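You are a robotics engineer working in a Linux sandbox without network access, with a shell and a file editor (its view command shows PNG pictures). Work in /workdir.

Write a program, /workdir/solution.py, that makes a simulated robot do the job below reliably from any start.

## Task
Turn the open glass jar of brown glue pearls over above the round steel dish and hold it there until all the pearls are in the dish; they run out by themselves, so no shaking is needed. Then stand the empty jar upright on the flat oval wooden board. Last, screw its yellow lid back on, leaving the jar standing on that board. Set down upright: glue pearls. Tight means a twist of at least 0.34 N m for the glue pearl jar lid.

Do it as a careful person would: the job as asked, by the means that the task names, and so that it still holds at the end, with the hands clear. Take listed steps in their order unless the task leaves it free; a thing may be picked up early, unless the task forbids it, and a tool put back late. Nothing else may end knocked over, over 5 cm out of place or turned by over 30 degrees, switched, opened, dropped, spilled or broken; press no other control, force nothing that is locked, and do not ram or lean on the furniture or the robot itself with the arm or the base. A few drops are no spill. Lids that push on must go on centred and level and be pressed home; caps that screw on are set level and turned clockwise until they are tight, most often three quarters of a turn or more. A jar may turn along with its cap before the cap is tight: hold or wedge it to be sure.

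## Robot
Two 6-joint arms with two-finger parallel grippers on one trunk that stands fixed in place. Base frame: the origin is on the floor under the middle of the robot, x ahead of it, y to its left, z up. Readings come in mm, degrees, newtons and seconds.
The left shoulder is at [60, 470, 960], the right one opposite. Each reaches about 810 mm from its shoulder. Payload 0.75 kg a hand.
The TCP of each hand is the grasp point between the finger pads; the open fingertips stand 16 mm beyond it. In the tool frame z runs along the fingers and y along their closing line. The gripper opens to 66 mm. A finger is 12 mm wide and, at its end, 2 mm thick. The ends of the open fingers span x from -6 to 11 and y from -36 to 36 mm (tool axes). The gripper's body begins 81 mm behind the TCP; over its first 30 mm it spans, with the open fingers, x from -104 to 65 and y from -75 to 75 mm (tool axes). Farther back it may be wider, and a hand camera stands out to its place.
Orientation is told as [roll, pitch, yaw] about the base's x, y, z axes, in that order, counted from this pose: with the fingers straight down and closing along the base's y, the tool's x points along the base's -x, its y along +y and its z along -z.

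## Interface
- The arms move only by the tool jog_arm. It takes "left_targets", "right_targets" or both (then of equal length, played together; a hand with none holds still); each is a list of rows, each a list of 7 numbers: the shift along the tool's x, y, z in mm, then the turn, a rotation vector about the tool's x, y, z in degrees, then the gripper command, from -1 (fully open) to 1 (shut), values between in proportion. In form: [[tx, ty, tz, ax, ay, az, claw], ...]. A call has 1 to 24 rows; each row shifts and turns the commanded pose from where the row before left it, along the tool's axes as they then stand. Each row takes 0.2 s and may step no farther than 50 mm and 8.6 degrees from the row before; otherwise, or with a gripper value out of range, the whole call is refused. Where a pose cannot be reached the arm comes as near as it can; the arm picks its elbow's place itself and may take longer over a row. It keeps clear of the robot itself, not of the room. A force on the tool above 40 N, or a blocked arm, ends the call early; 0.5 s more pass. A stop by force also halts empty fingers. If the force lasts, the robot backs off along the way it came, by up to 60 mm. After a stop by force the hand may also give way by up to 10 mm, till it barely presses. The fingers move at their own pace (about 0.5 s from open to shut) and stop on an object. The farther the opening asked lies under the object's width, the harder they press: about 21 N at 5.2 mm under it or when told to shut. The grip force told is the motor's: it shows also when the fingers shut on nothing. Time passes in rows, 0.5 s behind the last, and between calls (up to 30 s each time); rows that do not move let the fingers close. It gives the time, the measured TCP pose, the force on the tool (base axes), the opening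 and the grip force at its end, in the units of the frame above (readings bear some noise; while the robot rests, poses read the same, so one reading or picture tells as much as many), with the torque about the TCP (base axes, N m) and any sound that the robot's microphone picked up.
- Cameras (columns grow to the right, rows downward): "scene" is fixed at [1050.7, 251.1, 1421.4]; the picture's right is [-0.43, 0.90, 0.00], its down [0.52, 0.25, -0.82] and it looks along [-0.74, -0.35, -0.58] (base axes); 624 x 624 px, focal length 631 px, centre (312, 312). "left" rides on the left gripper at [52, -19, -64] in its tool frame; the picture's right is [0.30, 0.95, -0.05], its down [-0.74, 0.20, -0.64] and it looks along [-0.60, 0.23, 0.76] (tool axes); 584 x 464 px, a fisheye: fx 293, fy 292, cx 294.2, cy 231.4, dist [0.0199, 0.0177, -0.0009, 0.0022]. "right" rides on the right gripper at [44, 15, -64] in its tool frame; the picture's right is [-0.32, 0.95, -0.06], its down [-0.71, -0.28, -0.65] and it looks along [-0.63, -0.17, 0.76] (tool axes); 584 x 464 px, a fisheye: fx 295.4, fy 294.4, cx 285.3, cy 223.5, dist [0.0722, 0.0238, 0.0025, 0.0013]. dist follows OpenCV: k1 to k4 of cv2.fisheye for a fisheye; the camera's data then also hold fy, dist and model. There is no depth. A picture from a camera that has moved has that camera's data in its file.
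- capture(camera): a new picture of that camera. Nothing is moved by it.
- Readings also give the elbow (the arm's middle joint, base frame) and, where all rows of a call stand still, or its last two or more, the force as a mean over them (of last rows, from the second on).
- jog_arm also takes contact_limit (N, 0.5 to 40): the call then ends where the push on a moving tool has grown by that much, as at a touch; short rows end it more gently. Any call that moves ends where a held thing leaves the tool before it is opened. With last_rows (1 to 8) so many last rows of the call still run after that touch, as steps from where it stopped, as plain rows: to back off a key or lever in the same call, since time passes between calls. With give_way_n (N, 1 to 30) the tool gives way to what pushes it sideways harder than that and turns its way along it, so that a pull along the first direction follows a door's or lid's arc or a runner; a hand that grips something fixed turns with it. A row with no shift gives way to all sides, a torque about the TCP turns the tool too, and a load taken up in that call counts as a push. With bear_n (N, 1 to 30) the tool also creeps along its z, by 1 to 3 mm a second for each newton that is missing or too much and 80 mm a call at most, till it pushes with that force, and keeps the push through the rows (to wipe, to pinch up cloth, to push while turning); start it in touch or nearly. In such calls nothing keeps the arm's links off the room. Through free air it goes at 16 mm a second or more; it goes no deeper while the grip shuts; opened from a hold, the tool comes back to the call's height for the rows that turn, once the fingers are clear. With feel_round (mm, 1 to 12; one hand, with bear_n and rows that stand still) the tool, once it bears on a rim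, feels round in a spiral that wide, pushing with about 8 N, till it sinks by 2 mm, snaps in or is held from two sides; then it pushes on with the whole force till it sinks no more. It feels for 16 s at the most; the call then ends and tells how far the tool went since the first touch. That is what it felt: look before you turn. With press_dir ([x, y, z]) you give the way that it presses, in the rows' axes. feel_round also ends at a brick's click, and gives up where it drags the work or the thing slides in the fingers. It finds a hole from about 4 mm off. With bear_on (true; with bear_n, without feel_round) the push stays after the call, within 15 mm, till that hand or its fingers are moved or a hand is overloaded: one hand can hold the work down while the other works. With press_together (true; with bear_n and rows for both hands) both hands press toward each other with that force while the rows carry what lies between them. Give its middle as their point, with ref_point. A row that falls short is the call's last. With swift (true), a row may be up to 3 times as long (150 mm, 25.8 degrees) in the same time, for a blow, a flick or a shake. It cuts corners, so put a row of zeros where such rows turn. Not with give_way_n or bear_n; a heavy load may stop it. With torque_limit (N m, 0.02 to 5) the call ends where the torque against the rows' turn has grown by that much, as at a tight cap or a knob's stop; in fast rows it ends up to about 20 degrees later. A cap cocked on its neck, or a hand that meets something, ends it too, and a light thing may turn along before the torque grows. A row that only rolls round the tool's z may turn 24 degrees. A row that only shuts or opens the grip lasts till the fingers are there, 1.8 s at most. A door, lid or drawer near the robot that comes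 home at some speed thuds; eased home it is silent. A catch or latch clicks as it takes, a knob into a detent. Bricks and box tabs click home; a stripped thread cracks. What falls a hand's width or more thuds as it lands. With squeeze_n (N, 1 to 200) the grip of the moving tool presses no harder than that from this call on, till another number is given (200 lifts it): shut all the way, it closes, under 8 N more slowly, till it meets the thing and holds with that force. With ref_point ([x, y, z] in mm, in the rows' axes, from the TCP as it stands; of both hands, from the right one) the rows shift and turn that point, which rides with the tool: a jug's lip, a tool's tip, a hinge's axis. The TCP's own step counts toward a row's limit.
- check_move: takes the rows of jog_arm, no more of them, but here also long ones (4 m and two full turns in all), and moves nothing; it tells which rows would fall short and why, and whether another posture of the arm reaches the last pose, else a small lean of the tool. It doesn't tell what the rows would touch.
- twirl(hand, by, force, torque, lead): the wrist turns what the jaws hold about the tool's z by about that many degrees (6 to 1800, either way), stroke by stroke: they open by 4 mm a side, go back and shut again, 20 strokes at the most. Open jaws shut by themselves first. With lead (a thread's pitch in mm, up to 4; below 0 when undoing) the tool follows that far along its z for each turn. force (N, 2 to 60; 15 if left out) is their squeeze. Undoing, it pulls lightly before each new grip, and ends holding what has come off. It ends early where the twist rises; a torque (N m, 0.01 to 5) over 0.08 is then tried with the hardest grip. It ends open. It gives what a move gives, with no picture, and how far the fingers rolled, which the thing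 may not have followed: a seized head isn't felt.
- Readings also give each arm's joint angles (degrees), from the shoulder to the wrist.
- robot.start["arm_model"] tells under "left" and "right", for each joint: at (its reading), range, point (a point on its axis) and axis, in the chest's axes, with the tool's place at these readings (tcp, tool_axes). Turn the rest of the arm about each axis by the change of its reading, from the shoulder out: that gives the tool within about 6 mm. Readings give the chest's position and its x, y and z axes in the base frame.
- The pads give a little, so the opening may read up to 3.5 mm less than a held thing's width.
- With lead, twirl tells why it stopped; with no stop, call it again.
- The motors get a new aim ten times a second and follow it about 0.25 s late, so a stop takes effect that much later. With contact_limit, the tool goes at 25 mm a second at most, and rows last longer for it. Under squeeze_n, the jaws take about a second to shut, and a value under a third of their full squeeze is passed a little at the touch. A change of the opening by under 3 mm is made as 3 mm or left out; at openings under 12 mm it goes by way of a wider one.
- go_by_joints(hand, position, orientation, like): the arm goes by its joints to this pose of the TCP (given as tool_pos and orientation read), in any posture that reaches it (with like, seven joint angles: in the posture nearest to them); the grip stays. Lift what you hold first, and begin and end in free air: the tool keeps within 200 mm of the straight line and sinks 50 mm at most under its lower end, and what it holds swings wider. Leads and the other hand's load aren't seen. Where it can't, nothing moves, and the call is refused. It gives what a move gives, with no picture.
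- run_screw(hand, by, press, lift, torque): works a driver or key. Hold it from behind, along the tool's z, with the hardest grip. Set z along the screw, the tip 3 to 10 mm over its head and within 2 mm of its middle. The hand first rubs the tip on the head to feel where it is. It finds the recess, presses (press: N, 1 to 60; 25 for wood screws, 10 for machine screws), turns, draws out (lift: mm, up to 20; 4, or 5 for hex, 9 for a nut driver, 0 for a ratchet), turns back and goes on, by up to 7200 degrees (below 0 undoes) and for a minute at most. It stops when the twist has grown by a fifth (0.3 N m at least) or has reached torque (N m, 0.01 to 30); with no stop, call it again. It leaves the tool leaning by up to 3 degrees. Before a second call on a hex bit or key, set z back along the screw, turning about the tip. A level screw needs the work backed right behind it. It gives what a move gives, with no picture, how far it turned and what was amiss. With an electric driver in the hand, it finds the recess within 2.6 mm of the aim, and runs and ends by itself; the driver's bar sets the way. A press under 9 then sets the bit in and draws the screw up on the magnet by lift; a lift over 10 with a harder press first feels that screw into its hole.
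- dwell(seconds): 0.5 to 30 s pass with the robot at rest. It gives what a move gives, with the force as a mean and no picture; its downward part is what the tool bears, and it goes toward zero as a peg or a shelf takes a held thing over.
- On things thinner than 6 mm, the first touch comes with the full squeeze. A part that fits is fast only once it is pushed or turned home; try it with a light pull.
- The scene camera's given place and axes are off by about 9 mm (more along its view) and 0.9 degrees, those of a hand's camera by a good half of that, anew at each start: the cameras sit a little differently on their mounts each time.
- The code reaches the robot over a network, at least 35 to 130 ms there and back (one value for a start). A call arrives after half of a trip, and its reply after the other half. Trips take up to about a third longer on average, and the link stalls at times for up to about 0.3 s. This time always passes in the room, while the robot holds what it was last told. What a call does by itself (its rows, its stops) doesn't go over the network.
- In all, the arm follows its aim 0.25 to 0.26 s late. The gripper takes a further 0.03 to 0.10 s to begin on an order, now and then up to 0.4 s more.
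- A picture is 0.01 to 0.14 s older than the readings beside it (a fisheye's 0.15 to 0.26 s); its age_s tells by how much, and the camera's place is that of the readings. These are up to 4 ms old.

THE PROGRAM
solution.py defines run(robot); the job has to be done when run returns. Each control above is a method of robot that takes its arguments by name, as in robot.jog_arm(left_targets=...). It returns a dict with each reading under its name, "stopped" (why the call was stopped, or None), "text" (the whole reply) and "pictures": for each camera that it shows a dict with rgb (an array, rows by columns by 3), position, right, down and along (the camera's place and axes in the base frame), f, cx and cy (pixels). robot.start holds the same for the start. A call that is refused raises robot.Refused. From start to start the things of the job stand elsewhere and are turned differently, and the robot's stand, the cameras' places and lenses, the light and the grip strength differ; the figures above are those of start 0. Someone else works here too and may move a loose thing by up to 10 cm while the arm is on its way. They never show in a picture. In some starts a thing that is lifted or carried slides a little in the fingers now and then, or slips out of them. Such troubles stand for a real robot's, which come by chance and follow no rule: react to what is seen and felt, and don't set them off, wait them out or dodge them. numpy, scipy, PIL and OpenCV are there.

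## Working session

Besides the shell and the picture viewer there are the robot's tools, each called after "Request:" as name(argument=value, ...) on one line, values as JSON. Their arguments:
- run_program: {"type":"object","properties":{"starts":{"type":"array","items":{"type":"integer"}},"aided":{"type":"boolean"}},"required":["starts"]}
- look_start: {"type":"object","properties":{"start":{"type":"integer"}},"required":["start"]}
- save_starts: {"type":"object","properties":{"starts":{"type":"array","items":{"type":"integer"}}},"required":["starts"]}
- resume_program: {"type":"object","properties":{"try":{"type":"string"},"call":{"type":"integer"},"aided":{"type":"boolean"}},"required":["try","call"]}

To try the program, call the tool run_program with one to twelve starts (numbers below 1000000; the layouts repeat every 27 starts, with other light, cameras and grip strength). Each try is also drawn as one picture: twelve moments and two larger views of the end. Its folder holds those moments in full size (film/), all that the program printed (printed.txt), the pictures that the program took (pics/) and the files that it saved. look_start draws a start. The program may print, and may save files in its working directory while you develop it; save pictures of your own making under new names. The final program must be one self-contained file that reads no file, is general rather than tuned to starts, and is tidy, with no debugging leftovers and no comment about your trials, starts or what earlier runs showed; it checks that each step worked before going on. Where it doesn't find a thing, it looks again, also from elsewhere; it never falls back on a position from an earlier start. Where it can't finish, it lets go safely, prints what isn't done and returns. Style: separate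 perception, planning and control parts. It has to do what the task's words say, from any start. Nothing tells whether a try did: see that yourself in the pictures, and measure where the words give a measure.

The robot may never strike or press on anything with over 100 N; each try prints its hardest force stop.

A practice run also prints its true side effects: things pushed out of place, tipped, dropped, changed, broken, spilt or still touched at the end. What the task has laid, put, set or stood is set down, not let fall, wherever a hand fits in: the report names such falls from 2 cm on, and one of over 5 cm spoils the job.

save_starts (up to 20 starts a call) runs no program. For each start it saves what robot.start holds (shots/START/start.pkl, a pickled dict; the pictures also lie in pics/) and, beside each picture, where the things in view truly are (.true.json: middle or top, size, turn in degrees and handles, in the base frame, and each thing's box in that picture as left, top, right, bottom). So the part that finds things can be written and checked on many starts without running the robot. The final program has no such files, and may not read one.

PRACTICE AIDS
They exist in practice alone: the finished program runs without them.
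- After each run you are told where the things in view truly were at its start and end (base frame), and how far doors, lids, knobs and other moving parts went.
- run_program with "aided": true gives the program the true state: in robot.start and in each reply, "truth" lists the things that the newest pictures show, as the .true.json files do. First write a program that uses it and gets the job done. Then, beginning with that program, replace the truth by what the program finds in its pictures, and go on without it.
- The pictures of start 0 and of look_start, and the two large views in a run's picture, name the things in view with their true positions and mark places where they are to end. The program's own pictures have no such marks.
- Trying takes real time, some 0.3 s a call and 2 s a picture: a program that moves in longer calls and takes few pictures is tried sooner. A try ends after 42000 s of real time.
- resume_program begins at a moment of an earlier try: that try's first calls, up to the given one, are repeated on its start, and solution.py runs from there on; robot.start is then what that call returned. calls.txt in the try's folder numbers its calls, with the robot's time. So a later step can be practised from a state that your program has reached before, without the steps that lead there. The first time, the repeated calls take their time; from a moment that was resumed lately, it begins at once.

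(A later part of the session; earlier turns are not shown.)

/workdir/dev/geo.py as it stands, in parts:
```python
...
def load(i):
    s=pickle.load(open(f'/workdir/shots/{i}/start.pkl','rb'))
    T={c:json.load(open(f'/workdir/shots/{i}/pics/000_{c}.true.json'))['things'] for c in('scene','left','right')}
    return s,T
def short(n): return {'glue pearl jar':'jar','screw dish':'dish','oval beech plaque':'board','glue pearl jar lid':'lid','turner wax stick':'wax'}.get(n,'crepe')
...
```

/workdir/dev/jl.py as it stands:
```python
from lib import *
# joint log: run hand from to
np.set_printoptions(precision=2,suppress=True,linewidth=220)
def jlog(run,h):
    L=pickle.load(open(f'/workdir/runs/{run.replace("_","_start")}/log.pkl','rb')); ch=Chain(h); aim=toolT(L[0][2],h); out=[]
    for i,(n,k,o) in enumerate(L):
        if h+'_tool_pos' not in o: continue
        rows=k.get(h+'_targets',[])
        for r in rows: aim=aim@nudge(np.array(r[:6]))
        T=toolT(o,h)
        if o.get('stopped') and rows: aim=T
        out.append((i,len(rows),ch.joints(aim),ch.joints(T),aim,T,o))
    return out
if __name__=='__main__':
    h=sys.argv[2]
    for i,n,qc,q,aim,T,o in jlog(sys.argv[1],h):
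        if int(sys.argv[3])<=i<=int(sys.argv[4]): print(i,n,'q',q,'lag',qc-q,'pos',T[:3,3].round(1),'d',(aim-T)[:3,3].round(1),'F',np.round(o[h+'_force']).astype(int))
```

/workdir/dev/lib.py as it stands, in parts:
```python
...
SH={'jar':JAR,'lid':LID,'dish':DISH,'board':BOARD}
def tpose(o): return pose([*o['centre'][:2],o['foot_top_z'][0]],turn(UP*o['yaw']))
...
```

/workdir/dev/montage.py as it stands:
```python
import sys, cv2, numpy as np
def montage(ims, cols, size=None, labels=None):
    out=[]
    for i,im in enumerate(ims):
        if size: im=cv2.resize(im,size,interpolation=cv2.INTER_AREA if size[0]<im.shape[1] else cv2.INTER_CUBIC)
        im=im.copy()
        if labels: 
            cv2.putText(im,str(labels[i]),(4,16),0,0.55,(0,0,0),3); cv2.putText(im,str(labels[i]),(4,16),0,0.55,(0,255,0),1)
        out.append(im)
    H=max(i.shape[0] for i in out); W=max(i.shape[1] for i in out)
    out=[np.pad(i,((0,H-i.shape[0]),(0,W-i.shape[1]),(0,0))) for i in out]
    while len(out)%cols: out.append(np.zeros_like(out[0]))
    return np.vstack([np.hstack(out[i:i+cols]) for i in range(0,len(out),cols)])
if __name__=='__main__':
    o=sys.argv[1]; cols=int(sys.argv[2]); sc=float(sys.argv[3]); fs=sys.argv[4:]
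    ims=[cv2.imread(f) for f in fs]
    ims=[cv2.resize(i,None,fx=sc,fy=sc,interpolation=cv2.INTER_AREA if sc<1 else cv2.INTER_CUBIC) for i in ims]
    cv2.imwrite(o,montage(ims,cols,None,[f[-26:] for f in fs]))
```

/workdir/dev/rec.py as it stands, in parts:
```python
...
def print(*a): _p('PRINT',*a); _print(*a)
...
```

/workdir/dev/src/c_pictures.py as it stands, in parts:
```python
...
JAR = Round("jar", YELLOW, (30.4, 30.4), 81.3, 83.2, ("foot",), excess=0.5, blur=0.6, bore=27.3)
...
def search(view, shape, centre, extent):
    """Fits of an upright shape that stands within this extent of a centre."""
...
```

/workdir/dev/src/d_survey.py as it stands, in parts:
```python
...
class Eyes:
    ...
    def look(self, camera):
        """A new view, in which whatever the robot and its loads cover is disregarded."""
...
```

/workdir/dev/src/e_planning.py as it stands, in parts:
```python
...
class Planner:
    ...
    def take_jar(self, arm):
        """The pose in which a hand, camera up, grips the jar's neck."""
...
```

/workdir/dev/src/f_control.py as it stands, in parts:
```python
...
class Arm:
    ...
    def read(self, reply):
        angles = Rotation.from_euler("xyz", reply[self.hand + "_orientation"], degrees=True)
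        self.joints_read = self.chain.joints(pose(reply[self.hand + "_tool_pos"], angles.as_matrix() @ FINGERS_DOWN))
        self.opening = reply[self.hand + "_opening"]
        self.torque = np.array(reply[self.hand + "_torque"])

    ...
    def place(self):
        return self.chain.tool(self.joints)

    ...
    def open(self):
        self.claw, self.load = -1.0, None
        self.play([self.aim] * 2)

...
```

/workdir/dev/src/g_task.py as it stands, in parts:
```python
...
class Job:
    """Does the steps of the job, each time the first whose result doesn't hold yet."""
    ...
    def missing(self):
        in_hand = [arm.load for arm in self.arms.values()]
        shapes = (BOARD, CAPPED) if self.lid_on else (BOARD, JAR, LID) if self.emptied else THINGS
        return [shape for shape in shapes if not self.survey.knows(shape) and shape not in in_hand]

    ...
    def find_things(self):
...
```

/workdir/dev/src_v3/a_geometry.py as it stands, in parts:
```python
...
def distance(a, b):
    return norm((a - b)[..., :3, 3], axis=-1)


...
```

Request:
run_program(starts=[38,39,40,41,42,43,44,45,46,47,48,49], aided=true)

```text
start 38: the program ran to its end; ended at 278 s after 226 calls; force stops 0; side effects: none; picture: runs/036_start38/film.png
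truly, at the start (base frame, mm): glue pearl jar middle [330.0, -224.0, 852.0], turned -53.0 degrees; screw dish middle [545.0, -254.0, 821.0], turned 75.0 degrees; oval beech plaque middle [439.0, 74.0, 814.0], turned -109.0 degrees; glue pearl jar lid middle [400.0, 236.0, 811.0], turned 5.0 degrees; turner wax stick middle [503.0, -51.0, 813.0], turned 26.0 degrees; crepe rubber cleaning stick middle [530.0, 261.0, 821.0], turned 127.0 degrees
truly, at the end (base frame, mm): glue pearl jar middle [442.0, 73.0, 874.0], turned -57.0 degrees; screw dish middle [545.0, -254.0, 821.0], turned 75.0 degrees; oval beech plaque middle [439.0, 73.0, 814.0], turned -109.0 degrees; glue pearl jar lid middle [442.0, 73.0, 919.0], turned 121.0 degrees; crepe rubber cleaning stick middle [530.0, 261.0, 821.0], turned 127.0 degrees; turner wax stick middle [503.0, -51.0, 813.0], turned 26.0 degrees

start 39: the program ran to its end; ended at 332 s after 268 calls; force stops 0; side effects: none; picture: runs/036_start39/film.png
truly, at the start (base frame, mm): glue pearl jar middle [475.0, 152.0, 851.0], turned 170.0 degrees; screw dish middle [348.0, 175.0, 820.0], turned 161.0 degrees; oval beech plaque middle [467.0, -22.0, 813.0], turned 144.0 degrees; turner wax stick middle [361.0, -15.0, 812.0], turned -72.0 degrees; crepe rubber cleaning stick middle [370.0, -306.0, 819.0], turned -80.0 degrees; glue pearl jar lid middle [518.0, -237.0, 809.0], turned -132.0 degrees
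truly, at the end (base frame, mm): glue pearl jar middle [466.0, -20.0, 873.0], turned 154.0 degrees; screw dish middle [348.0, 175.0, 820.0], turned 161.0 degrees; oval beech plaque middle [468.0, -21.0, 813.0], turned 144.0 degrees; crepe rubber cleaning stick middle [370.0, -306.0, 819.0], turned -80.0 degrees; glue pearl jar lid middle [466.0, -20.0, 918.0], turned -20.0 degrees; turner wax stick middle [361.0, -15.0, 812.0], turned -72.0 degrees

start 40: the program ran to its end; ended at 353 s after 294 calls; force stops 0; side effects: none; picture: runs/036_start40/film.png
truly, at the start (base frame, mm): glue pearl jar middle [444.0, -268.0, 852.0], turned 38.0 degrees; screw dish middle [652.0, -251.0, 821.0], turned 41.0 degrees; oval beech plaque middle [508.0, 71.0, 814.0], turned 113.0 degrees; glue pearl jar lid middle [498.0, 219.0, 810.0], turned 15.0 degrees
truly, at the end (base frame, mm): glue pearl jar middle [508.0, 83.0, 874.0], turned 33.0 degrees; screw dish middle [652.0, -251.0, 821.0], turned 41.0 degrees; oval beech plaque middle [509.0, 71.0, 814.0], turned 113.0 degrees; glue pearl jar lid middle [508.0, 83.0, 919.0], turned 112.0 degrees; crepe rubber cleaning stick middle [645.0, 150.0, 820.0], turned 137.0 degrees

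start 41: the program ran to its end; ended at 243 s after 193 calls; force stops 0; side effects: none; picture: runs/036_start41/film.png
truly, at the start (base frame, mm): glue pearl jar middle [351.0, -5.0, 842.0], turned -173.0 degrees; screw dish middle [638.0, -186.0, 811.0], turned -119.0 degrees; oval beech plaque middle [444.0, 90.0, 804.0], turned 86.0 degrees; glue pearl jar lid middle [422.0, 228.0, 801.0], turned -17.0 degrees; crepe rubber cleaning stick middle [614.0, 310.0, 811.0], turned 96.0 degrees; turner wax stick middle [621.0, -5.0, 803.0], turned 142.0 degrees
truly, at the end (base frame, mm): glue pearl jar middle [447.0, 94.0, 864.0], turned 180.0 degrees; screw dish middle [638.0, -186.0, 811.0], turned -119.0 degrees; oval beech plaque middle [445.0, 90.0, 804.0], turned 86.0 degrees; glue pearl jar lid middle [447.0, 94.0, 909.0], turned -23.0 degrees; crepe rubber cleaning stick middle [614.0, 310.0, 811.0], turned 96.0 degrees

start 42: the program ran to its end; ended at 251 s after 187 calls; force stops 0; side effects: none; picture: runs/036_start42/film.png
truly, at the start (base frame, mm): glue pearl jar middle [380.0, -167.0, 855.0], turned 69.0 degrees; screw dish middle [547.0, -187.0, 824.0], turned -22.0 degrees; oval beech plaque middle [412.0, 81.0, 817.0], turned 45.0 degrees; glue pearl jar lid middle [432.0, 312.0, 813.0], turned -45.0 degrees; turner wax stick middle [579.0, 70.0, 816.0], turned 49.0 degrees
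truly, at the end (base frame, mm): glue pearl jar middle [415.0, 81.0, 877.0], turned 66.0 degrees; screw dish middle [547.0, -187.0, 824.0], turned -22.0 degrees; oval beech plaque middle [412.0, 81.0, 817.0], turned 45.0 degrees; glue pearl jar lid middle [415.0, 81.0, 922.0], turned 122.0 degrees; crepe rubber cleaning stick middle [602.0, 362.0, 823.0], turned 106.0 degrees; turner wax stick middle [579.0, 70.0, 816.0], turned 49.0 degrees

start 43: the program ran to its end; ended at 259 s after 196 calls; force stops 0; side effects: none; picture: runs/036_start43/film.png
truly, at the start (base frame, mm): glue pearl jar middle [339.0, -21.0, 844.0], turned 86.0 degrees; screw dish middle [309.0, -176.0, 813.0], turned -34.0 degrees; oval beech plaque middle [350.0, 95.0, 806.0], turned 10.0 degrees; glue pearl jar lid middle [400.0, 207.0, 802.0], turned 5.0 degrees; turner wax stick middle [508.0, -5.0, 805.0], turned 29.0 degrees; crepe rubber cleaning stick middle [548.0, 341.0, 812.0], turned 33.0 degrees
truly, at the end (base frame, mm): glue pearl jar middle [354.0, 96.0, 866.0], turned 83.0 degrees; screw dish middle [309.0, -176.0, 813.0], turned -34.0 degrees; oval beech plaque middle [351.0, 95.0, 806.0], turned 10.0 degrees; glue pearl jar lid middle [354.0, 96.0, 911.0], turned 24.0 degrees; crepe rubber cleaning stick middle [548.0, 341.0, 812.0], turned 33.0 degrees; turner wax stick middle [508.0, -5.0, 805.0], turned 29.0 degrees

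start 44: the program ran to its end; ended at 243 s after 198 calls; force stops 0; side effects: none; picture: runs/036_start44/film.png
truly, at the start (base frame, mm): glue pearl jar middle [405.0, -7.0, 840.0], turned -70.0 degrees; screw dish middle [382.0, -143.0, 809.0], turned -91.0 degrees; oval beech plaque middle [309.0, 127.0, 802.0], turned -6.0 degrees; glue pearl jar lid middle [414.0, 222.0, 799.0], turned 46.0 degrees; turner wax stick middle [509.0, -6.0, 801.0], turned 98.0 degrees; crepe rubber cleaning stick middle [558.0, 342.0, 809.0], turned 65.0 degrees
truly, at the end (base frame, mm): glue pearl jar middle [313.0, 128.0, 862.0], turned -98.0 degrees; screw dish middle [382.0, -143.0, 809.0], turned -91.0 degrees; oval beech plaque middle [309.0, 127.0, 802.0], turned -6.0 degrees; glue pearl jar lid middle [313.0, 128.0, 907.0], turned 32.0 degrees; crepe rubber cleaning stick middle [558.0, 342.0, 809.0], turned 65.0 degrees; turner wax stick middle [509.0, -6.0, 801.0], turned 98.0 degrees

start 45: the program ran to its end; ended at 465 s after 260 calls; force stops 12, the hardest at 42 N; side effects: none; picture: runs/036_start45/film.png
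truly, at the start (base frame, mm): glue pearl jar middle [426.0, -84.0, 841.0], turned -100.0 degrees; screw dish middle [530.0, -266.0, 810.0], turned -48.0 degrees; oval beech plaque middle [378.0, 85.0, 803.0], turned -169.0 degrees; glue pearl jar lid middle [426.0, 228.0, 799.0], turned -59.0 degrees; turner wax stick middle [540.0, -129.0, 802.0], turned 90.0 degrees; crepe rubber cleaning stick middle [531.0, 215.0, 809.0], turned 79.0 degrees
truly, at the end (base frame, mm): glue pearl jar middle [428.0, -79.0, 841.0], turned -92.0 degrees; screw dish middle [530.0, -266.0, 810.0], turned -48.0 degrees; oval beech plaque middle [378.0, 85.0, 803.0], turned -169.0 degrees; glue pearl jar lid middle [426.0, 228.0, 799.0], turned -59.0 degrees; crepe rubber cleaning stick middle [531.0, 215.0, 809.0], turned 79.0 degrees; turner wax stick middle [540.0, -129.0, 802.0], turned 90.0 degrees
Trouble: stopped in row 3 (right hand): the force on the tool passed its limit at 40 N (the readings are from after the stop); the commanded pose is now the measured one
Trouble: stopped in row 3 (right hand): the force on the tool passed its limit at 40 N (the readings are from after the stop); the commanded pose is now the measured one
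Trouble: stopped in row 3 (right hand): the force on the tool passed its limit at 40 N (the readings are from after the stop); the commanded pose is now the measured one
Trouble: stopped in row 3 (right hand): the force on the tool passed its limit at 40 N (the readings are from after the stop); the commanded pose is now the measured one
Trouble: stopped in row 3 (right hand): the force on the tool passed its limit at 40 N (the readings are from after the stop); the commanded pose is now the measured one
Trouble: stopped in row 3 (right hand): the force on the tool passed its limit at 40 N (the readings are from after the stop); the commanded pose is now the measured one
Trouble: stopped in row 3 (right hand): the force on the tool passed its limit at 42 N (the readings are from after the stop); the commanded pose is now the measured one
Trouble: stopped in row 3 (right hand): the force on the tool passed its limit at 40 N (the readings are from after the stop); the commanded pose is now the measured one
Trouble: stopped in row 3 (right hand): the force on the tool passed its limit at 40 N (the readings are from after the stop); the commanded pose is now the measured one
Trouble: stopped in row 2 (right hand): the force on the tool passed its limit at 40 N (the readings are from after the stop); the commanded pose is now the measured one
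Trouble: stopped in row 3 (right hand): the force on the tool passed its limit at 40 N (the readings are from after the stop); the commanded pose is now the measured one
Trouble: stopped in row 3 (right hand): the force on the tool passed its limit at 40 N (the readings are from after the stop); the commanded pose is now the measured one
Not done: pearls in the dish, jar on the board, lid screwed tight, last check

start 46: the program ran to its end; ended at 313 s after 251 calls; force stops 0; side effects: none; picture: runs/036_start46/film.png
truly, at the start (base frame, mm): glue pearl jar middle [355.0, -163.0, 843.0], turned -131.0 degrees; screw dish middle [531.0, -179.0, 812.0], turned 11.0 degrees; oval beech plaque middle [440.0, 81.0, 805.0], turned -31.0 degrees; glue pearl jar lid middle [496.0, 217.0, 801.0], turned 20.0 degrees; turner wax stick middle [571.0, 29.0, 804.0], turned 85.0 degrees
truly, at the end (base frame, mm): glue pearl jar middle [440.0, 82.0, 865.0], turned -137.0 degrees; screw dish middle [531.0, -179.0, 812.0], turned 11.0 degrees; oval beech plaque middle [440.0, 81.0, 805.0], turned -31.0 degrees; glue pearl jar lid middle [440.0, 82.0, 910.0], turned 123.0 degrees; crepe rubber cleaning stick middle [625.0, 218.0, 811.0], turned 62.0 degrees; turner wax stick middle [571.0, 29.0, 804.0], turned 85.0 degrees

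start 47: the program ran to its end; ended at 283 s after 242 calls; force stops 0; side effects: none; picture: runs/036_start47/film.png
truly, at the start (base frame, mm): glue pearl jar middle [415.0, -340.0, 852.0], turned -103.0 degrees; screw dish middle [550.0, -351.0, 821.0], turned 19.0 degrees; oval beech plaque middle [403.0, 29.0, 814.0], turned -9.0 degrees
truly, at the end (base frame, mm): glue pearl jar middle [406.0, 28.0, 874.0], turned -82.0 degrees; screw dish middle [550.0, -351.0, 821.0], turned 19.0 degrees; oval beech plaque middle [403.0, 29.0, 814.0], turned -9.0 degrees; glue pearl jar lid middle [406.0, 28.0, 919.0], turned 116.0 degrees; turner wax stick middle [587.0, -200.0, 813.0], turned 108.0 degrees; crepe rubber cleaning stick middle [609.0, 60.0, 820.0], turned 79.0 degrees

start 48: the program ran to its end; ended at 303 s after 252 calls; force stops 0; side effects: none; picture: runs/036_start48/film.png
truly, at the start (base frame, mm): glue pearl jar middle [462.0, 72.0, 851.0], turned 98.0 degrees; screw dish middle [527.0, 208.0, 820.0], turned 13.0 degrees; oval beech plaque middle [563.0, -93.0, 813.0], turned 31.0 degrees; turner wax stick middle [373.0, 85.0, 812.0], turned -108.0 degrees; crepe rubber cleaning stick middle [389.0, -223.0, 820.0], turned -51.0 degrees; glue pearl jar lid middle [555.0, -289.0, 810.0], turned -174.0 degrees
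truly, at the end (base frame, mm): glue pearl jar middle [545.0, -98.0, 873.0], turned 108.0 degrees; screw dish middle [527.0, 208.0, 820.0], turned 13.0 degrees; oval beech plaque middle [564.0, -92.0, 813.0], turned 31.0 degrees; crepe rubber cleaning stick middle [389.0, -223.0, 820.0], turned -51.0 degrees; glue pearl jar lid middle [545.0, -98.0, 918.0], turned -49.0 degrees; turner wax stick middle [373.0, 85.0, 812.0], turned -108.0 degrees

start 49: the program ran to its end; ended at 260 s after 208 calls; force stops 0; side effects: none; picture: runs/036_start49/film.png
truly, at the start (base frame, mm): glue pearl jar middle [334.0, 23.0, 857.0], turned -48.0 degrees; screw dish middle [337.0, -140.0, 826.0], turned -52.0 degrees; oval beech plaque middle [383.0, 178.0, 819.0], turned 22.0 degrees; glue pearl jar lid middle [424.0, 293.0, 815.0], turned -29.0 degrees; crepe rubber cleaning stick middle [593.0, 421.0, 825.0], turned 94.0 degrees; turner wax stick middle [582.0, 131.0, 818.0], turned 61.0 degrees
truly, at the end (base frame, mm): glue pearl jar middle [387.0, 175.0, 879.0], turned -78.0 degrees; screw dish middle [337.0, -140.0, 826.0], turned -52.0 degrees; oval beech plaque middle [384.0, 177.0, 819.0], turned 22.0 degrees; glue pearl jar lid middle [387.0, 175.0, 924.0], turned 159.0 degrees; turner wax stick middle [582.0, 131.0, 818.0], turned 61.0 degrees; crepe rubber cleaning stick middle [593.0, 421.0, 825.0], turned 94.0 degrees
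```

```bash
cd /workdir && sed -i "s/if 'END' in l: .*/pass/" dev/sm.py; python3 dev/sm.py 036 | cut -c1-330
```

```text
036_38 |F |TJ -2/23 |P -2/23 |SJ -2/24 |H p75/40 |TL p75/40 1/74 |SL 0/74 .....|S |C tw 28 [0.09, 0.34, 0.51, 0.98]
036_39 |F |TJ -2/22 |P -1/22 -1/27 1/27 |SJ 6/30 |H p65/40 |TL p65/40 -1/65 |SL -2/68 ...........|S |C tw 30 [0.46, 0.61, 0.39, 0.74]
036_40 |F |TJ -0/23 |P -0/23 |SJ -0/24 |H p65/40 |TL p65/40 -2/64 |SL -2/64 ..........-2/57 .........|S |C tw 30 [0.22, 0.41, 0.53, 0.86]
036_41 |F |TJ -1/22 |P -0/23 2/26 |SJ 1/25 |H p90/70 |TL p90/70 -3/89 |SL -2/89 ......|S |C tw 28 [0.15, 0.43, 0.63, 0.64]
036_42 |F |TJ -0/22 |P -1/22 |SJ -0/23 |H p90/70 |TL p90/70 -3/89 |SL -3/90 ? ........|S |C tw 28 [0.19, 0.46, 0.65, 0.62]
036_43 |F |TJ 1/23 |P 2/24 1/29 |SJ 2/29 |H p90/70 |TL p90/70 -3/89 |SL -3/89 .......|S |C tw 28 [0.16, 0.39, 0.61, 0.6]
036_44 |F |TJ 0/23 |P 1/23 |SJ 0/23 |H p90/70 |TL p90/70 -3/89 |SL -3/89 .........|S |C tw 28 [0.2, 0.39, 0.66, 0.6]
036_45 |F |TJ <row 3 (right hand): the force on the tool passed its limit a[23]> |recover |TJ <row 3 (right hand): the force on the tool passed its limit a[43]> |recover |TJ <row 3 (right hand): the force on the tool passed its limit a[62]> |recover |TJ <row 3 (right hand): the force on the tool passed its limit a[82]> |recover 
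036_46 |F |TJ -2/22 |P -2/22 |SJ -2/24 |H p80/40 |TL p80/40 -1/78 |SL -2/80 .........|S |C tw 29 [0.25, 0.5, 0.63, 0.73]
036_47 |F |TJ 1/22 |P 0/22 |SJ 0/23 |H p70/40 |TL p70/40 -3/69 |SL ? ? ........|S |C tw 29 [0.15, 0.34, 0.88, 0.92]
036_48 |F |TJ -1/22 |P -1/22 |SJ -1/23 |H p65/40 |TL p65/40 -1/65 |SL -1/65 ..........|S |C tw 29 [0.23, 0.52, 0.47, 0.69]
036_49 |F |TJ 0/22 |P -0/22 -2/22 -0/22 |SJ -0/23 |H p90/70 |TL p90/70 -1/89 |SL -1/89 -1/85 ......|S |C tw 28 [0.2, 0.46, 0.57, 0.57]
```

```bash
cd /workdir && awk '/===== take_jar/{n++} n==1||n==2' runs/036_start45/dbg.txt | cut -c1-190 | head -40; cd dev; python3 jl.py 036_45 right 10 30 | cut -c1-180; python3 - <<'E'
import pickle
L=pickle.load(open('/workdir/runs/036_start45/log.pkl','rb'))
print(L[23][1]); print(L[23][2]['text'])
E
```

```text
[12] ===== take_jar
[15]   r#8 jar NOT SEEN v1.00 s0.18
[16]   s#9 jar ok v1.00 s1.00 q1.00 top [412.7 -66.4 784.3] n [ 2.1 -1.6] -> [414.1 -60.1 791.8] err [-11.9  23.9  -0.2]
[19] settle r t43 8.15 [ 412.9 -106.2  900.8] F [ 4 -4 22] w [65.9, 65.9] jar[429, -82, 842]y-100t3 lid[426, 228, 799]y-59t0
[20]   r#10 jar NOT SEEN v1.00 s0.06
[21]   s#11 jar ok v1.00 s0.97 q0.95 top [418.  -57.8 792.4] n [ 3.4 -0.8] -> [415.8 -59.9 791.5] err [-13.2  21.1   0.5]
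[23] STOP stopped in row 3 (right hand): the force on the tool passed its limit at 40 N (the readings are from after the stop); the commanded pose is now the measured one {}
[23] PRINT Trouble: stopped in row 3 (right hand): the force on the tool passed its limit at 40 N (the readings are from after the stop); the commanded pose is now the measured one
[23] ===== recover
[25] open l t49  [ 311.3  272.5 1053.4] F [ 3 -1  1] w [65.9, 65.9] jar[427, -82, 841]y-100t0 lid[426, 228, 799]y-59t0
[28] open r t54  [425.8 -65.9 910.1] F [1 0 1] w [65.9, 65.9] jar[427, -82, 841]y-100t0 lid[426, 228, 799]y-59t0
[31] ===== take_jar
[35]   r#12 jar NOT SEEN v1.00 s0.24
[36]   s#13 jar ok v1.00 s1.00 q1.00 top [414.2 -64.5 785.2] n [ 1.6 -1.3] -> [416.  -60.1 791.3] err [-11.   21.9  -0.7]
[39] settle r t78 7.25 [ 414.6 -107.1  899.3] F [ 5 -4 19] w [65.9, 65.9] jar[429, -81, 842]y-99t2 lid[426, 228, 799]y-59t0
[40]   r#14 jar NOT SEEN v1.00 s0.17
[41]   s#15 jar ok v1.00 s0.96 q0.96 top [417.5 -60.  789.5] n [ 3.3 -0.9] -> [417.2 -59.8 791.1] err [-11.8  21.2   0.1]
[43] STOP stopped in row 3 (right hand): the force on the tool passed its limit at 40 N (the readings are from after the stop); the commanded pose is now the measured one {}
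[43] PRINT Trouble: stopped in row 3 (right hand): the force on the tool passed its limit at 40 N (the readings are from after the stop); the commanded pose is now the measured one
[43] ===== recover
[45] open l t84  [ 311.5  270.6 1050.4] F [ 2 -1  2] w [65.9, 65.9] jar[428, -81, 841]y-99t0 lid[426, 228, 799]y-59t0
[48] open r t90  [427.3 -67.5 909.2] F [1 1 3] w [65.9, 65.9] jar[428, -81, 841]y-99t0 lid[426, 228, 799]y-59t0
13 0 q [40.77 19.94 64.85 -0.36 97.69 44.8 ] lag [ 0.36  0.75 -0.93 -0.59  0.48  0.5 ] pos [ 400.7 -177.9 1049. ] d [ 1.2  2.1 -1.1] F [-16 -15 -11]
14 20 q [ 24.44  12.94 115.53  87.81  53.34  58.97] lag [-0.18 -1.34  0.33 -0.14 -0.55  0.11] pos [ 403.5 -137.8  973.2] d [ 0.7 -2.5  7.4] F [15  6 -4]
17 9 q [ 27.84  25.3  114.93 101.21  51.26  41.81] lag [ 0.4   1.49 -0.52 -0.93 -0.75  0.98] pos [ 410.9 -111.6  898.2] d [ -1.8   1.5 -13.1] F [-11  -9  12]
18 1 q [ 27.87  25.39 114.35 100.35  51.23  42.93] lag [ 0.62  2.13  0.01 -1.15 -0.91  1.34] pos [ 411.7 -110.5  898.9] d [ -6.6   0.7 -21.9] F [-11 -12  15]
19 1 q [ 27.89  25.5  114.53 100.73  51.32  42.24] lag [ 0.82  2.66  1.16 -1.31 -1.16  2.08] pos [ 411.2 -110.6  897.9] d [-14.1  -2.1 -32.6] F [ 4 -4 22]
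22 5 q [ 32.21  28.37 107.98 104.2   48.05  43.35] lag [ 1.36  4.92  0.99 -2.13 -1.38  2.93] pos [424.  -70.3 906.8] d [-20.7  -1.2 -56.2] F [-12 -15  31]
23 3 q [ 32.21  28.36 107.86 104.17  48.    43.15] lag [0. 0. 0. 0. 0. 0.] pos [424.6 -70.  907.5] d [0. 0. 0.] F [0 2 1]
24 0 q [ 32.2   28.35 107.87 104.17  48.01  43.14] lag [ 0.01  0.01 -0.01  0.   -0.01  0.01] pos [424.6 -70.1 907.5] d [0.  0.1 0. ] F [1 0 1]
25 0 q [ 32.2   28.35 107.87 104.17  48.01  43.14] lag [ 0.01  0.01 -0.01  0.   -0.01  0.01] pos [424.6 -70.1 907.5] d [0.  0.1 0. ] F [1 1 1]
26 0 q [ 32.2   28.35 107.87 104.17  48.01  43.14] lag [ 0.01  0.01 -0.01  0.   -0.01  0.01] pos [424.6 -70.1 907.5] d [0.  0.1 0. ] F [2 1 3]
27 0 q [ 32.2   28.35 107.87 104.17  48.01  43.14] lag [ 0.01  0.01 -0.01  0.   -0.01  0.01] pos [424.6 -70.1 907.5] d [0.  0.1 0. ] F [1 0 1]
28 2 q [ 32.2   28.35 107.87 104.17  48.01  43.14] lag [ 0.01  0.01 -0.01  0.   -0.01  0.01] pos [424.6 -70.1 907.5] d [-0.   0.1  0. ] F [1 0 1]
29 8 q [ 25.13  22.42 116.58 100.1   53.21  41.68] lag [-0.22 -1.17  0.35 -0.09  0.3  -0.58] pos [ 415.3 -129.2  916. ] d [-0.5 -1.4  8.2] F [13  8 -8]
30 24 q [ 35.12  -0.54 104.17  23.21  79.88  16.48] lag [ 0.13 -1.16 -0.26 -0.35 -0.01 -0.66] pos [ 293.6 -210.8 1005.7] d [ 0.1 -0.3  7.7] F [  0   0 -10]
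{'right_targets': [[-13.78030271850048, -7.315169990732045, 1.965206433116009, 0.9779613766988982, -1.5016960398427648, 1.0270963334395213, -1.0], [-8.10454583696719, -3.284571142311222, 2.9089155794880526, 0.5753970157487247, -0.8415723806864482, 0.6628876174691636, -1.0], [-8.094857534809648, -3.147699578608865, 3.058159726332917, 0.5742807001122047, -0.8420290283585603, 0.6626189761605482, -1.0]]}
t: 46.2
left_tool_pos: [301.8, 273.8, 1049.4]
left_orientation: [-2.3, 0.1, -69.8]
left_force: [3.7, -1.9, 2.1]
left_torque: [-0.02, 0.19, -0.01]
left_opening: 65.9
left_grasp_force: 0.1
left_joint angles: [37.8, -8.1, 0.0, 101.3, 1.9, 88.2, -32.1]
left_elbow: [73.0, 459.9, 1265.0]
right_tool_pos: [424.6, -70.0, 907.5]
right_orientation: [7.2, 68.9, -89.6]
right_force: [0.4, 1.6, 1.4]
right_torque: [-0.27, -0.08, -0.11]
right_opening: 65.9
right_grasp_force: 0.1
right_joint angles: [32.2, 28.4, 0.0, 107.8, 104.3, 48.0, 43.0]
right_elbow: [225.2, -365.9, 1195.8]
right joints allow a turn about the tool's z of: [130.0, -210.0]
chest position: [0.1, -0.0, 960.0]
chest axes: [[1.0, 0.0, 0.0], [0.0, 1.0, 0.0], [0.0, 0.0, 1.0]]
stops so far: 1, the hardest at 40 N
stopped in row 3 (right hand): the force on the tool passed its limit at 40 N (the readings are from after the stop); the commanded pose is now the measured one
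```

```bash
cd /workdir && awk '/===== take_jar/{exit} {print}' runs/036_start45/dbg.txt | cut -c1-170; cd dev; cat vw.py | head -30; python3 vw.py 3 0.8 036_45:0-4,8
```

```text
[0] ===== find_things
[7]   s#2 jar ok v1.00 s1.00 q1.00 top [427.3 -80.  800.2] n [ 1.8 -2.6] -> [427.8 -84.8 798.3] err [ 1.8 -0.8  6.3]
[7]   r#1 jar ok v1.00 s0.64 q0.59 top [413.9 -74.  793. ] n [ 2.  -2.2] -> [425.2 -84.3 796.1] err [-0.8 -0.3  4.1]
[7]   l#0 jar ok v0.40 s0.69 q0.64 top [390.9 -43.9 787.8] n [11.2 -2.8] -> [421.3 -79.7 793.7] err [-4.7  4.3  1.7]
[7] discover jar True 0 jar[426, -84, 841]y-100t0
[7]   l#0 lid ok v1.00 s0.99 q0.99 top [447.4 201.8 805.8] n [-3.3  3.5] -> [444.7 203.8 795.4] err [ 18.7 -24.2   3.4]
[7]   l#3 lid ok v1.00 s0.99 q0.99 top [455.4 212.6 815.4] n [-3.6  1.6] -> [448.  222.7 793.2] err [22.  -5.3  1.2]
[7]   s#2 lid ok v1.00 s1.00 q0.90 top [421.2 230.8 795.3] n [ 1.2 -1.4] -> [410.7 247.3 792.6] err [-15.3  19.3   0.6]
[7] discover lid True 0 lid[426, 228, 799]y-59t0
[7]   l#3 board ok v0.83 s0.96 q0.96 top [392.9  86.7 809.9] n [ 4.9 -1.1] -> [397.8  81.7 797.4] err [19.8 -3.3  5.4]
[7]   s#2 board ok v1.00 s0.88 q0.88 top [356.   98.9 776.8] n [ 4.9 -0.5] -> [364.7 109.3 795.8] err [-13.3  24.3   3.8]
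[7]   l#0 board ok v1.00 s0.66 q0.66 top [390.4  77.6 813. ] n [4.5 0.3] -> [400.3  78.6 798.2] err [22.3 -6.4  6.2]
[7] discover board True 0 board[378, 85, 803]y-169t0
[7]   s#2 dish ok v1.00 s0.90 q0.90 top [ 510.  -256.2  775.5] n [2.4 1.3] -> [ 514.2 -236.3  796.5] err [-15.8  29.7   4.5]
[7]   r#1 dish REJ v1.00 s0.56 q0.56 top [ 499.6 -222.9  808.6] n [-9.  -7.7] -> [ 514.2 -236.3  796.5] err [-15.8  29.7   4.5]
[7]   s#2 dish ok v1.00 s0.90 q0.90 top [ 510.  -256.2  775.5] n [2.4 1.3] -> [ 514.2 -236.3  796.5] err [-15.8  29.7   4.5]
[7]   r#1 dish REJ v1.00 s0.56 q0.56 top [ 499.6 -222.9  808.6] n [-9.  -7.7] -> [ 514.2 -236.3  796.5] err [-15.8  29.7   4.5]
[7]   s#2 dish ok v1.00 s0.88 q0.88 top [ 511.2 -249.1  783. ] n [2.1 0.6] -> [ 514.1 -236.   797. ] err [-15.9  30.    5. ]
[7]   r#1 dish REJ v1.00 s0.56 q0.56 top [ 499.6 -222.9  808.6] n [-9.  -7.7] -> [ 514.1 -236.   797. ] err [-15.9  30.    5. ]
[7]   s#2 dish ok v1.00 s0.88 q0.88 top [ 511.2 -249.1  783. ] n [2.1 0.6] -> [ 514.1 -236.   797. ] err [-15.9  30.    5. ]
[7]   r#1 dish REJ v1.00 s0.56 q0.56 top [ 499.6 -222.9  808.6] n [-9.  -7.7] -> [ 514.1 -236.   797. ] err [-15.9  30.    5. ]
[7]   s#2 dish ok v1.00 s0.82 q0.82 top [ 512.2 -243.1  789.3] n [ 2.1 -0.1] -> [ 514.1 -235.8  797.5] err [-15.9  30.2   5.5]
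[7]   r#1 dish REJ v1.00 s0.56 q0.56 top [ 499.6 -222.9  808.6] n [-9.  -7.7] -> [ 514.1 -235.8  797.5] err [-15.9  30.2   5.5]
[7]   s#2 dish ok v1.00 s0.90 q0.90 top [ 510.  -256.2  775.5] n [2.4 1.3] -> [ 514.2 -236.3  796.5] err [-15.8  29.7   4.5]
[7] discover dish False 0 dish[530, -266, 810]y-48t0
[12]   s#5 dish ok v1.00 s0.92 q0.92 top [ 510.2 -255.4  776.3] n [2.4 1.3] -> [ 514.2 -236.1  796.5] err [-15.8  29.9   4.5]
[12]   s#2 dish ok v1.00 s0.90 q0.90 top [ 510.  -256.2  775.5] n [2.4 1.3] -> [ 515.1 -236.9  795.5] err [-14.9  29.1   3.5]
[12]   r#1 dish REJ v1.00 s0.57 q0.57 top [ 500.  -223.7  808. ] n [-9.3 -7.5] -> [ 515.1 -236.9  795.5] err [-14.9  29.1   3.5]
[12]   r#7 dish ok v1.00 s0.53 q0.52 top [ 527.8 -237.2  793.9] n [-7.2  3.1] -> [ 517.3 -239.5  792.4] err [-12.7  26.5   0.4]
[12] discover dish True 0 dish[530, -266, 810]y-48t0
from lib import *
# cols scale run:idx,idx
ims=[];lab=[]; sc=float(sys.argv[2])
for a in sys.argv[3:]:
    run,ix=a.split(':'); V,_=loadviews(run)
    for t in ix.split(','):
      for j in (range(int(t.split('-')[0]),int(t.split('-')[1])+1) if '-' in t else [int(t)]):
        v=V[j]; im=overlay(v,[(globals()[e[2]],e[3]) for e in v.ev],1); cs,_=cv2.findContours(np.uint8(v.depth>5000),cv2.RETR_LIST,cv2.CHAIN_APPROX_SIMPLE); cv2.drawContours(im,cs,-1,(0,160,0),1)
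        if v.cam=='scene': im=cv2.resize(im,(584,584))[60:524]
        ims.append(cv2.resize(im,None,fx=sc,fy=sc,interpolation=cv2.INTER_AREA)); lab.append(f'{run} {v.cam[0]}#{j}')
cv2.imwrite('../tmp/m.jpg',montage(ims,int(sys.argv[1]),None,lab))
```

View /workdir/tmp/m.jpg

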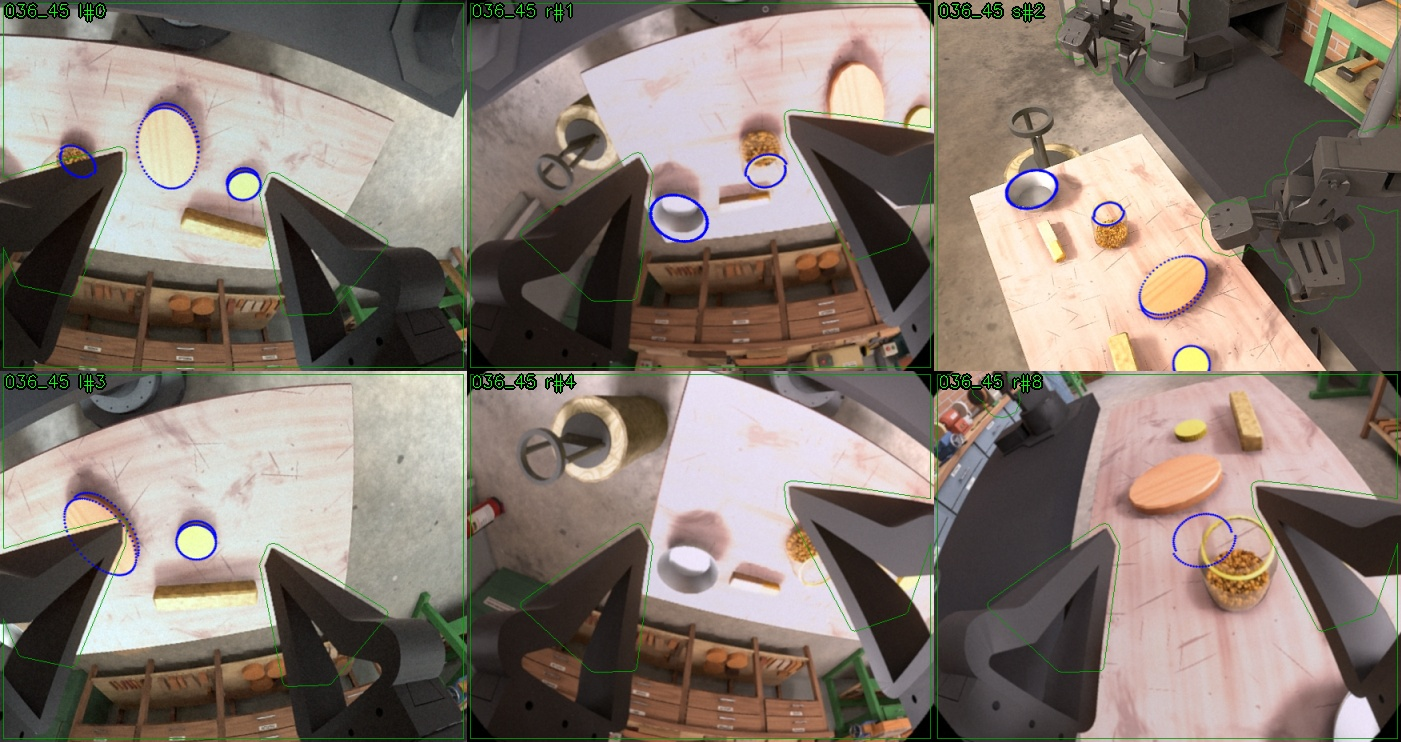

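```bash
cd /workdir/dev && cat > t46.py <<'E'
# replay of find_things; prediction errors in the later close views
from lib import *
import re,os,multiprocessing as mp
np.set_printoptions(precision=0,suppress=True,linewidth=200)
class Out(Exception): pass
class Fake:
    Refused=KeyError
    def __init__(s,d):
        s.L=pickle.load(open(d+'/log.pkl','rb')); s.V,s.ev=pickle.load(open(d+'/views.pkl','rb')); s.files=sorted(f for f in glob.glob(d+'/pics/*.png') if '/000_' not in f)
        s.start=s.L[0][2]; s.i=0; s.k=0; s.end=int(re.search(r'\[(\d+)\] ===== take_jar',open(d+'/dbg.txt').read())[1])
    def pic(s,k): return {'pictures':{s.V[k][0]:dict(s.V[k][2],rgb=cv2.imread(s.files[k])[...,::-1])}}
    def capture(s,camera):
        if s.end and s.V[s.k][1]>s.end: raise Out()
        assert s.V[s.k][0]==camera
        for a in s.J.arms.values(): a.read([o for _,_,o in s.L[:s.V[s.k][1]] if 'left_tool_pos' in o][-1])
        s.k+=1; return s.pic(s.k-1)
def one(d):
    r=Fake(d); J=r.J=Job(r); J.travel=lambda *a:0; S=J.survey
    try: J.find_things()
    except Out: return d[14:],'more views: '+str([s.name for s in J.missing()]),None
    T={}
    for _,_,o in r.L[:r.end+1]: T.update({short(t['name']) if callable(short) else short.get(t['name']):t for t in o.get('truth',[])})
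    e=[distance(S.place(SH[k]),tpose(T[k])) if k in T else 0 for k in SH]; n=r.k; r.end=0
    r.k=int(re.search(r'===== take_jar.*?#(\d+) jar',open(d+'/dbg.txt').read(),re.S)[1]); ev=[x for x in r.ev if x[0]==r.k and x[1]=='learn']; v=J.eyes.look(r.V[r.k][0])
    e.append(distance(v.place@ev[0][3]@JAR.top,S.place(JAR)@JAR.top) if ev else 0)
    return d[14:],n,np.array(e)
if __name__=='__main__':
    ds=[d for p in sys.argv[1:] for d in sorted(glob.glob('/workdir/runs/'+p+'*')) if os.path.exists(d+'/views.pkl')]
    R=mp.Pool(2).map(one,ds); E=np.array([e for _,_,e in R if e is not None])
    for d,n,e in R:
        if e is None or e[:4].max()>14 or e[4]>9 or n>5: print(d,n,e)
    np.set_printoptions(precision=1); print(len(R),'mean',E.mean(0),'max',E.max(0))
E
export OMP_NUM_THREADS=1; time python3 t46.py 030 031 032 033 036
```

```text
030_start4 5 [ 5.  8.  3. 46.  7.]
031_start10 5 [ 4.  3.  4.  4. 10.]
031_start13 5 [ 8.  3.  7.  5. 10.]
032_start14 5 [ 6.  6.  7.  6. 10.]
032_start19 8 [2. 4. 1. 3. 6.]
032_start26 5 [ 5. 10.  8.  8. 10.]
033_start28 5 [7. 6. 9. 6. 9.]
036_start45 8 [27. 25. 29. 26.  0.]
036_start47 5 [6. 5. 5. 5. 9.]
54 mean [5.3 5.4 5.9 6.1 5.4] max [27.5 24.6 29.4 46.2 10.3]
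real	5m18.827s
user	9m59.859s
sys	0m14.549s
```

```bash
cd /workdir/dev && cat > t47.py <<'E'
import sys,re,glob,numpy as np,collections
S=collections.defaultdict(list); N=collections.Counter()
for p in sys.argv[1:]:
  for d in sorted(glob.glob('/workdir/runs/'+p+'*')):
    try: T=open(d+'/dbg.txt').read()
    except: continue
    if 'Not done' in T: continue
    po=re.search(r'shut (.)',T)[1]; last={}
    for l in T.split('\n'):
        if '=====' in l: st=l.split()[-1]
        m=re.search(r'(.)#\d+ (\w+) (ok|REJ|NOT SEEN) v(\S+) s(\S+)(?: q(\S+).*-> \[(.*?)\])?',l)
        if m:
            k=(st,m[2],'s' if m[1]=='s' else 'P' if m[1]==po else 'C')
            if m[3]=='ok':
                x=np.array(m[7].split(),float); j=np.linalg.norm(x-last.get(m[2],x)); last[m[2]]=x; S[k].append((*map(float,m.group(4,5,6)),j if j<40 else 0))
            else: N[k,m[3]]+=1
np.set_printoptions(precision=2,suppress=True)
for k,v in S.items():
    v=np.array(v)
    if k[0]!='find_things': print(*k,len(v),'miss',N[k,'NOT SEEN'],'rej',N[k,'REJ'],*[f'{n}{np.percentile(v[:,i],[5,50])}' for i,n in enumerate('vsq')],'jump',np.sort(v[:,3])[-3:].round())
E
python3 t47.py 031 032 033 036
```

```text
take_jar jar P 157 miss 0 rej 0 v[1. 1.] s[0.9  0.96] q[0.86 0.96] jump [14. 14. 21.]
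pour dish s 76 miss 17 rej 0 v[0.36 0.69] s[0.86 1.  ] q[0.86 1.  ] jump [5. 6. 6.]
pour dish C 51 miss 7 rej 0 v[0.26 0.68] s[0.65 0.92] q[0.59 0.92] jump [1. 2. 5.]
pour dish P 51 miss 3 rej 0 v[0.3  0.44] s[0.67 1.  ] q[0.61 1.  ] jump [2. 3. 4.]
stand_jar board s 86 miss 2 rej 0 v[0.48 0.9 ] s[0.91 0.96] q[0.91 0.96] jump [7. 7. 9.]
stand_jar board C 45 miss 0 rej 0 v[0.69 0.86] s[0.89 0.94] q[0.89 0.94] jump [1. 2. 5.]
stand_jar board P 40 miss 4 rej 0 v[0.31 0.43] s[0.87 0.99] q[0.87 0.99] jump [1. 1. 2.]
stand_jar jar P 44 miss 0 rej 0 v[1. 1.] s[0.89 0.96] q[0.88 0.96] jump [0. 0. 0.]
hold_jar jar P 147 miss 0 rej 0 v[0.77 1.  ] s[0.82 0.97] q[0.7  0.93] jump [3. 3. 3.]
take_lid lid C 140 miss 0 rej 0 v[0.67 0.99] s[0.87 0.97] q[0.81 0.97] jump [10. 11. 11.]
set_lid jar s 78 miss 12 rej 0 v[0.33 0.6 ] s[0.87 0.99] q[0.71 0.98] jump [2. 2. 2.]
set_lid jar C 45 miss 1 rej 0 v[0.41 0.55] s[0.94 1.  ] q[0.89 0.98] jump [1. 1. 1.]
set_lid jar P 46 miss 0 rej 0 v[1. 1.] s[0.84 0.97] q[0.8  0.96] jump [1. 1. 1.]
screw jar P 250 miss 19 rej 0 v[0.99 1.  ] s[0.73 0.82] q[0.33 0.44] jump [2. 2. 2.]
check_result jar s 43 miss 1 rej 0 v[0.96 1.  ] s[0.94 0.99] q[0.86 0.97] jump [ 4.  5. 12.]
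check_result jar C 44 miss 0 rej 0 v[0.9 1. ] s[0.82 0.96] q[0.81 0.94] jump [0. 1. 2.]
check_result jar P 44 miss 0 rej 0 v[0.89 1.  ] s[0.9  0.96] q[0.71 0.9 ] jump [0. 1. 1.]
screw jar C 243 miss 26 rej 0 v[0.75 0.83] s[0.75 0.93] q[0.75 0.9 ] jump [1. 1. 1.]
put_back lid C 1 miss 0 rej 0 v[1. 1.] s[0.99 0.99] q[0.89 0.89] jump [3.]
put_back jar P 1 miss 0 rej 0 v[1. 1.] s[0.97 0.97] q[0.97 0.97] jump [2.]
```

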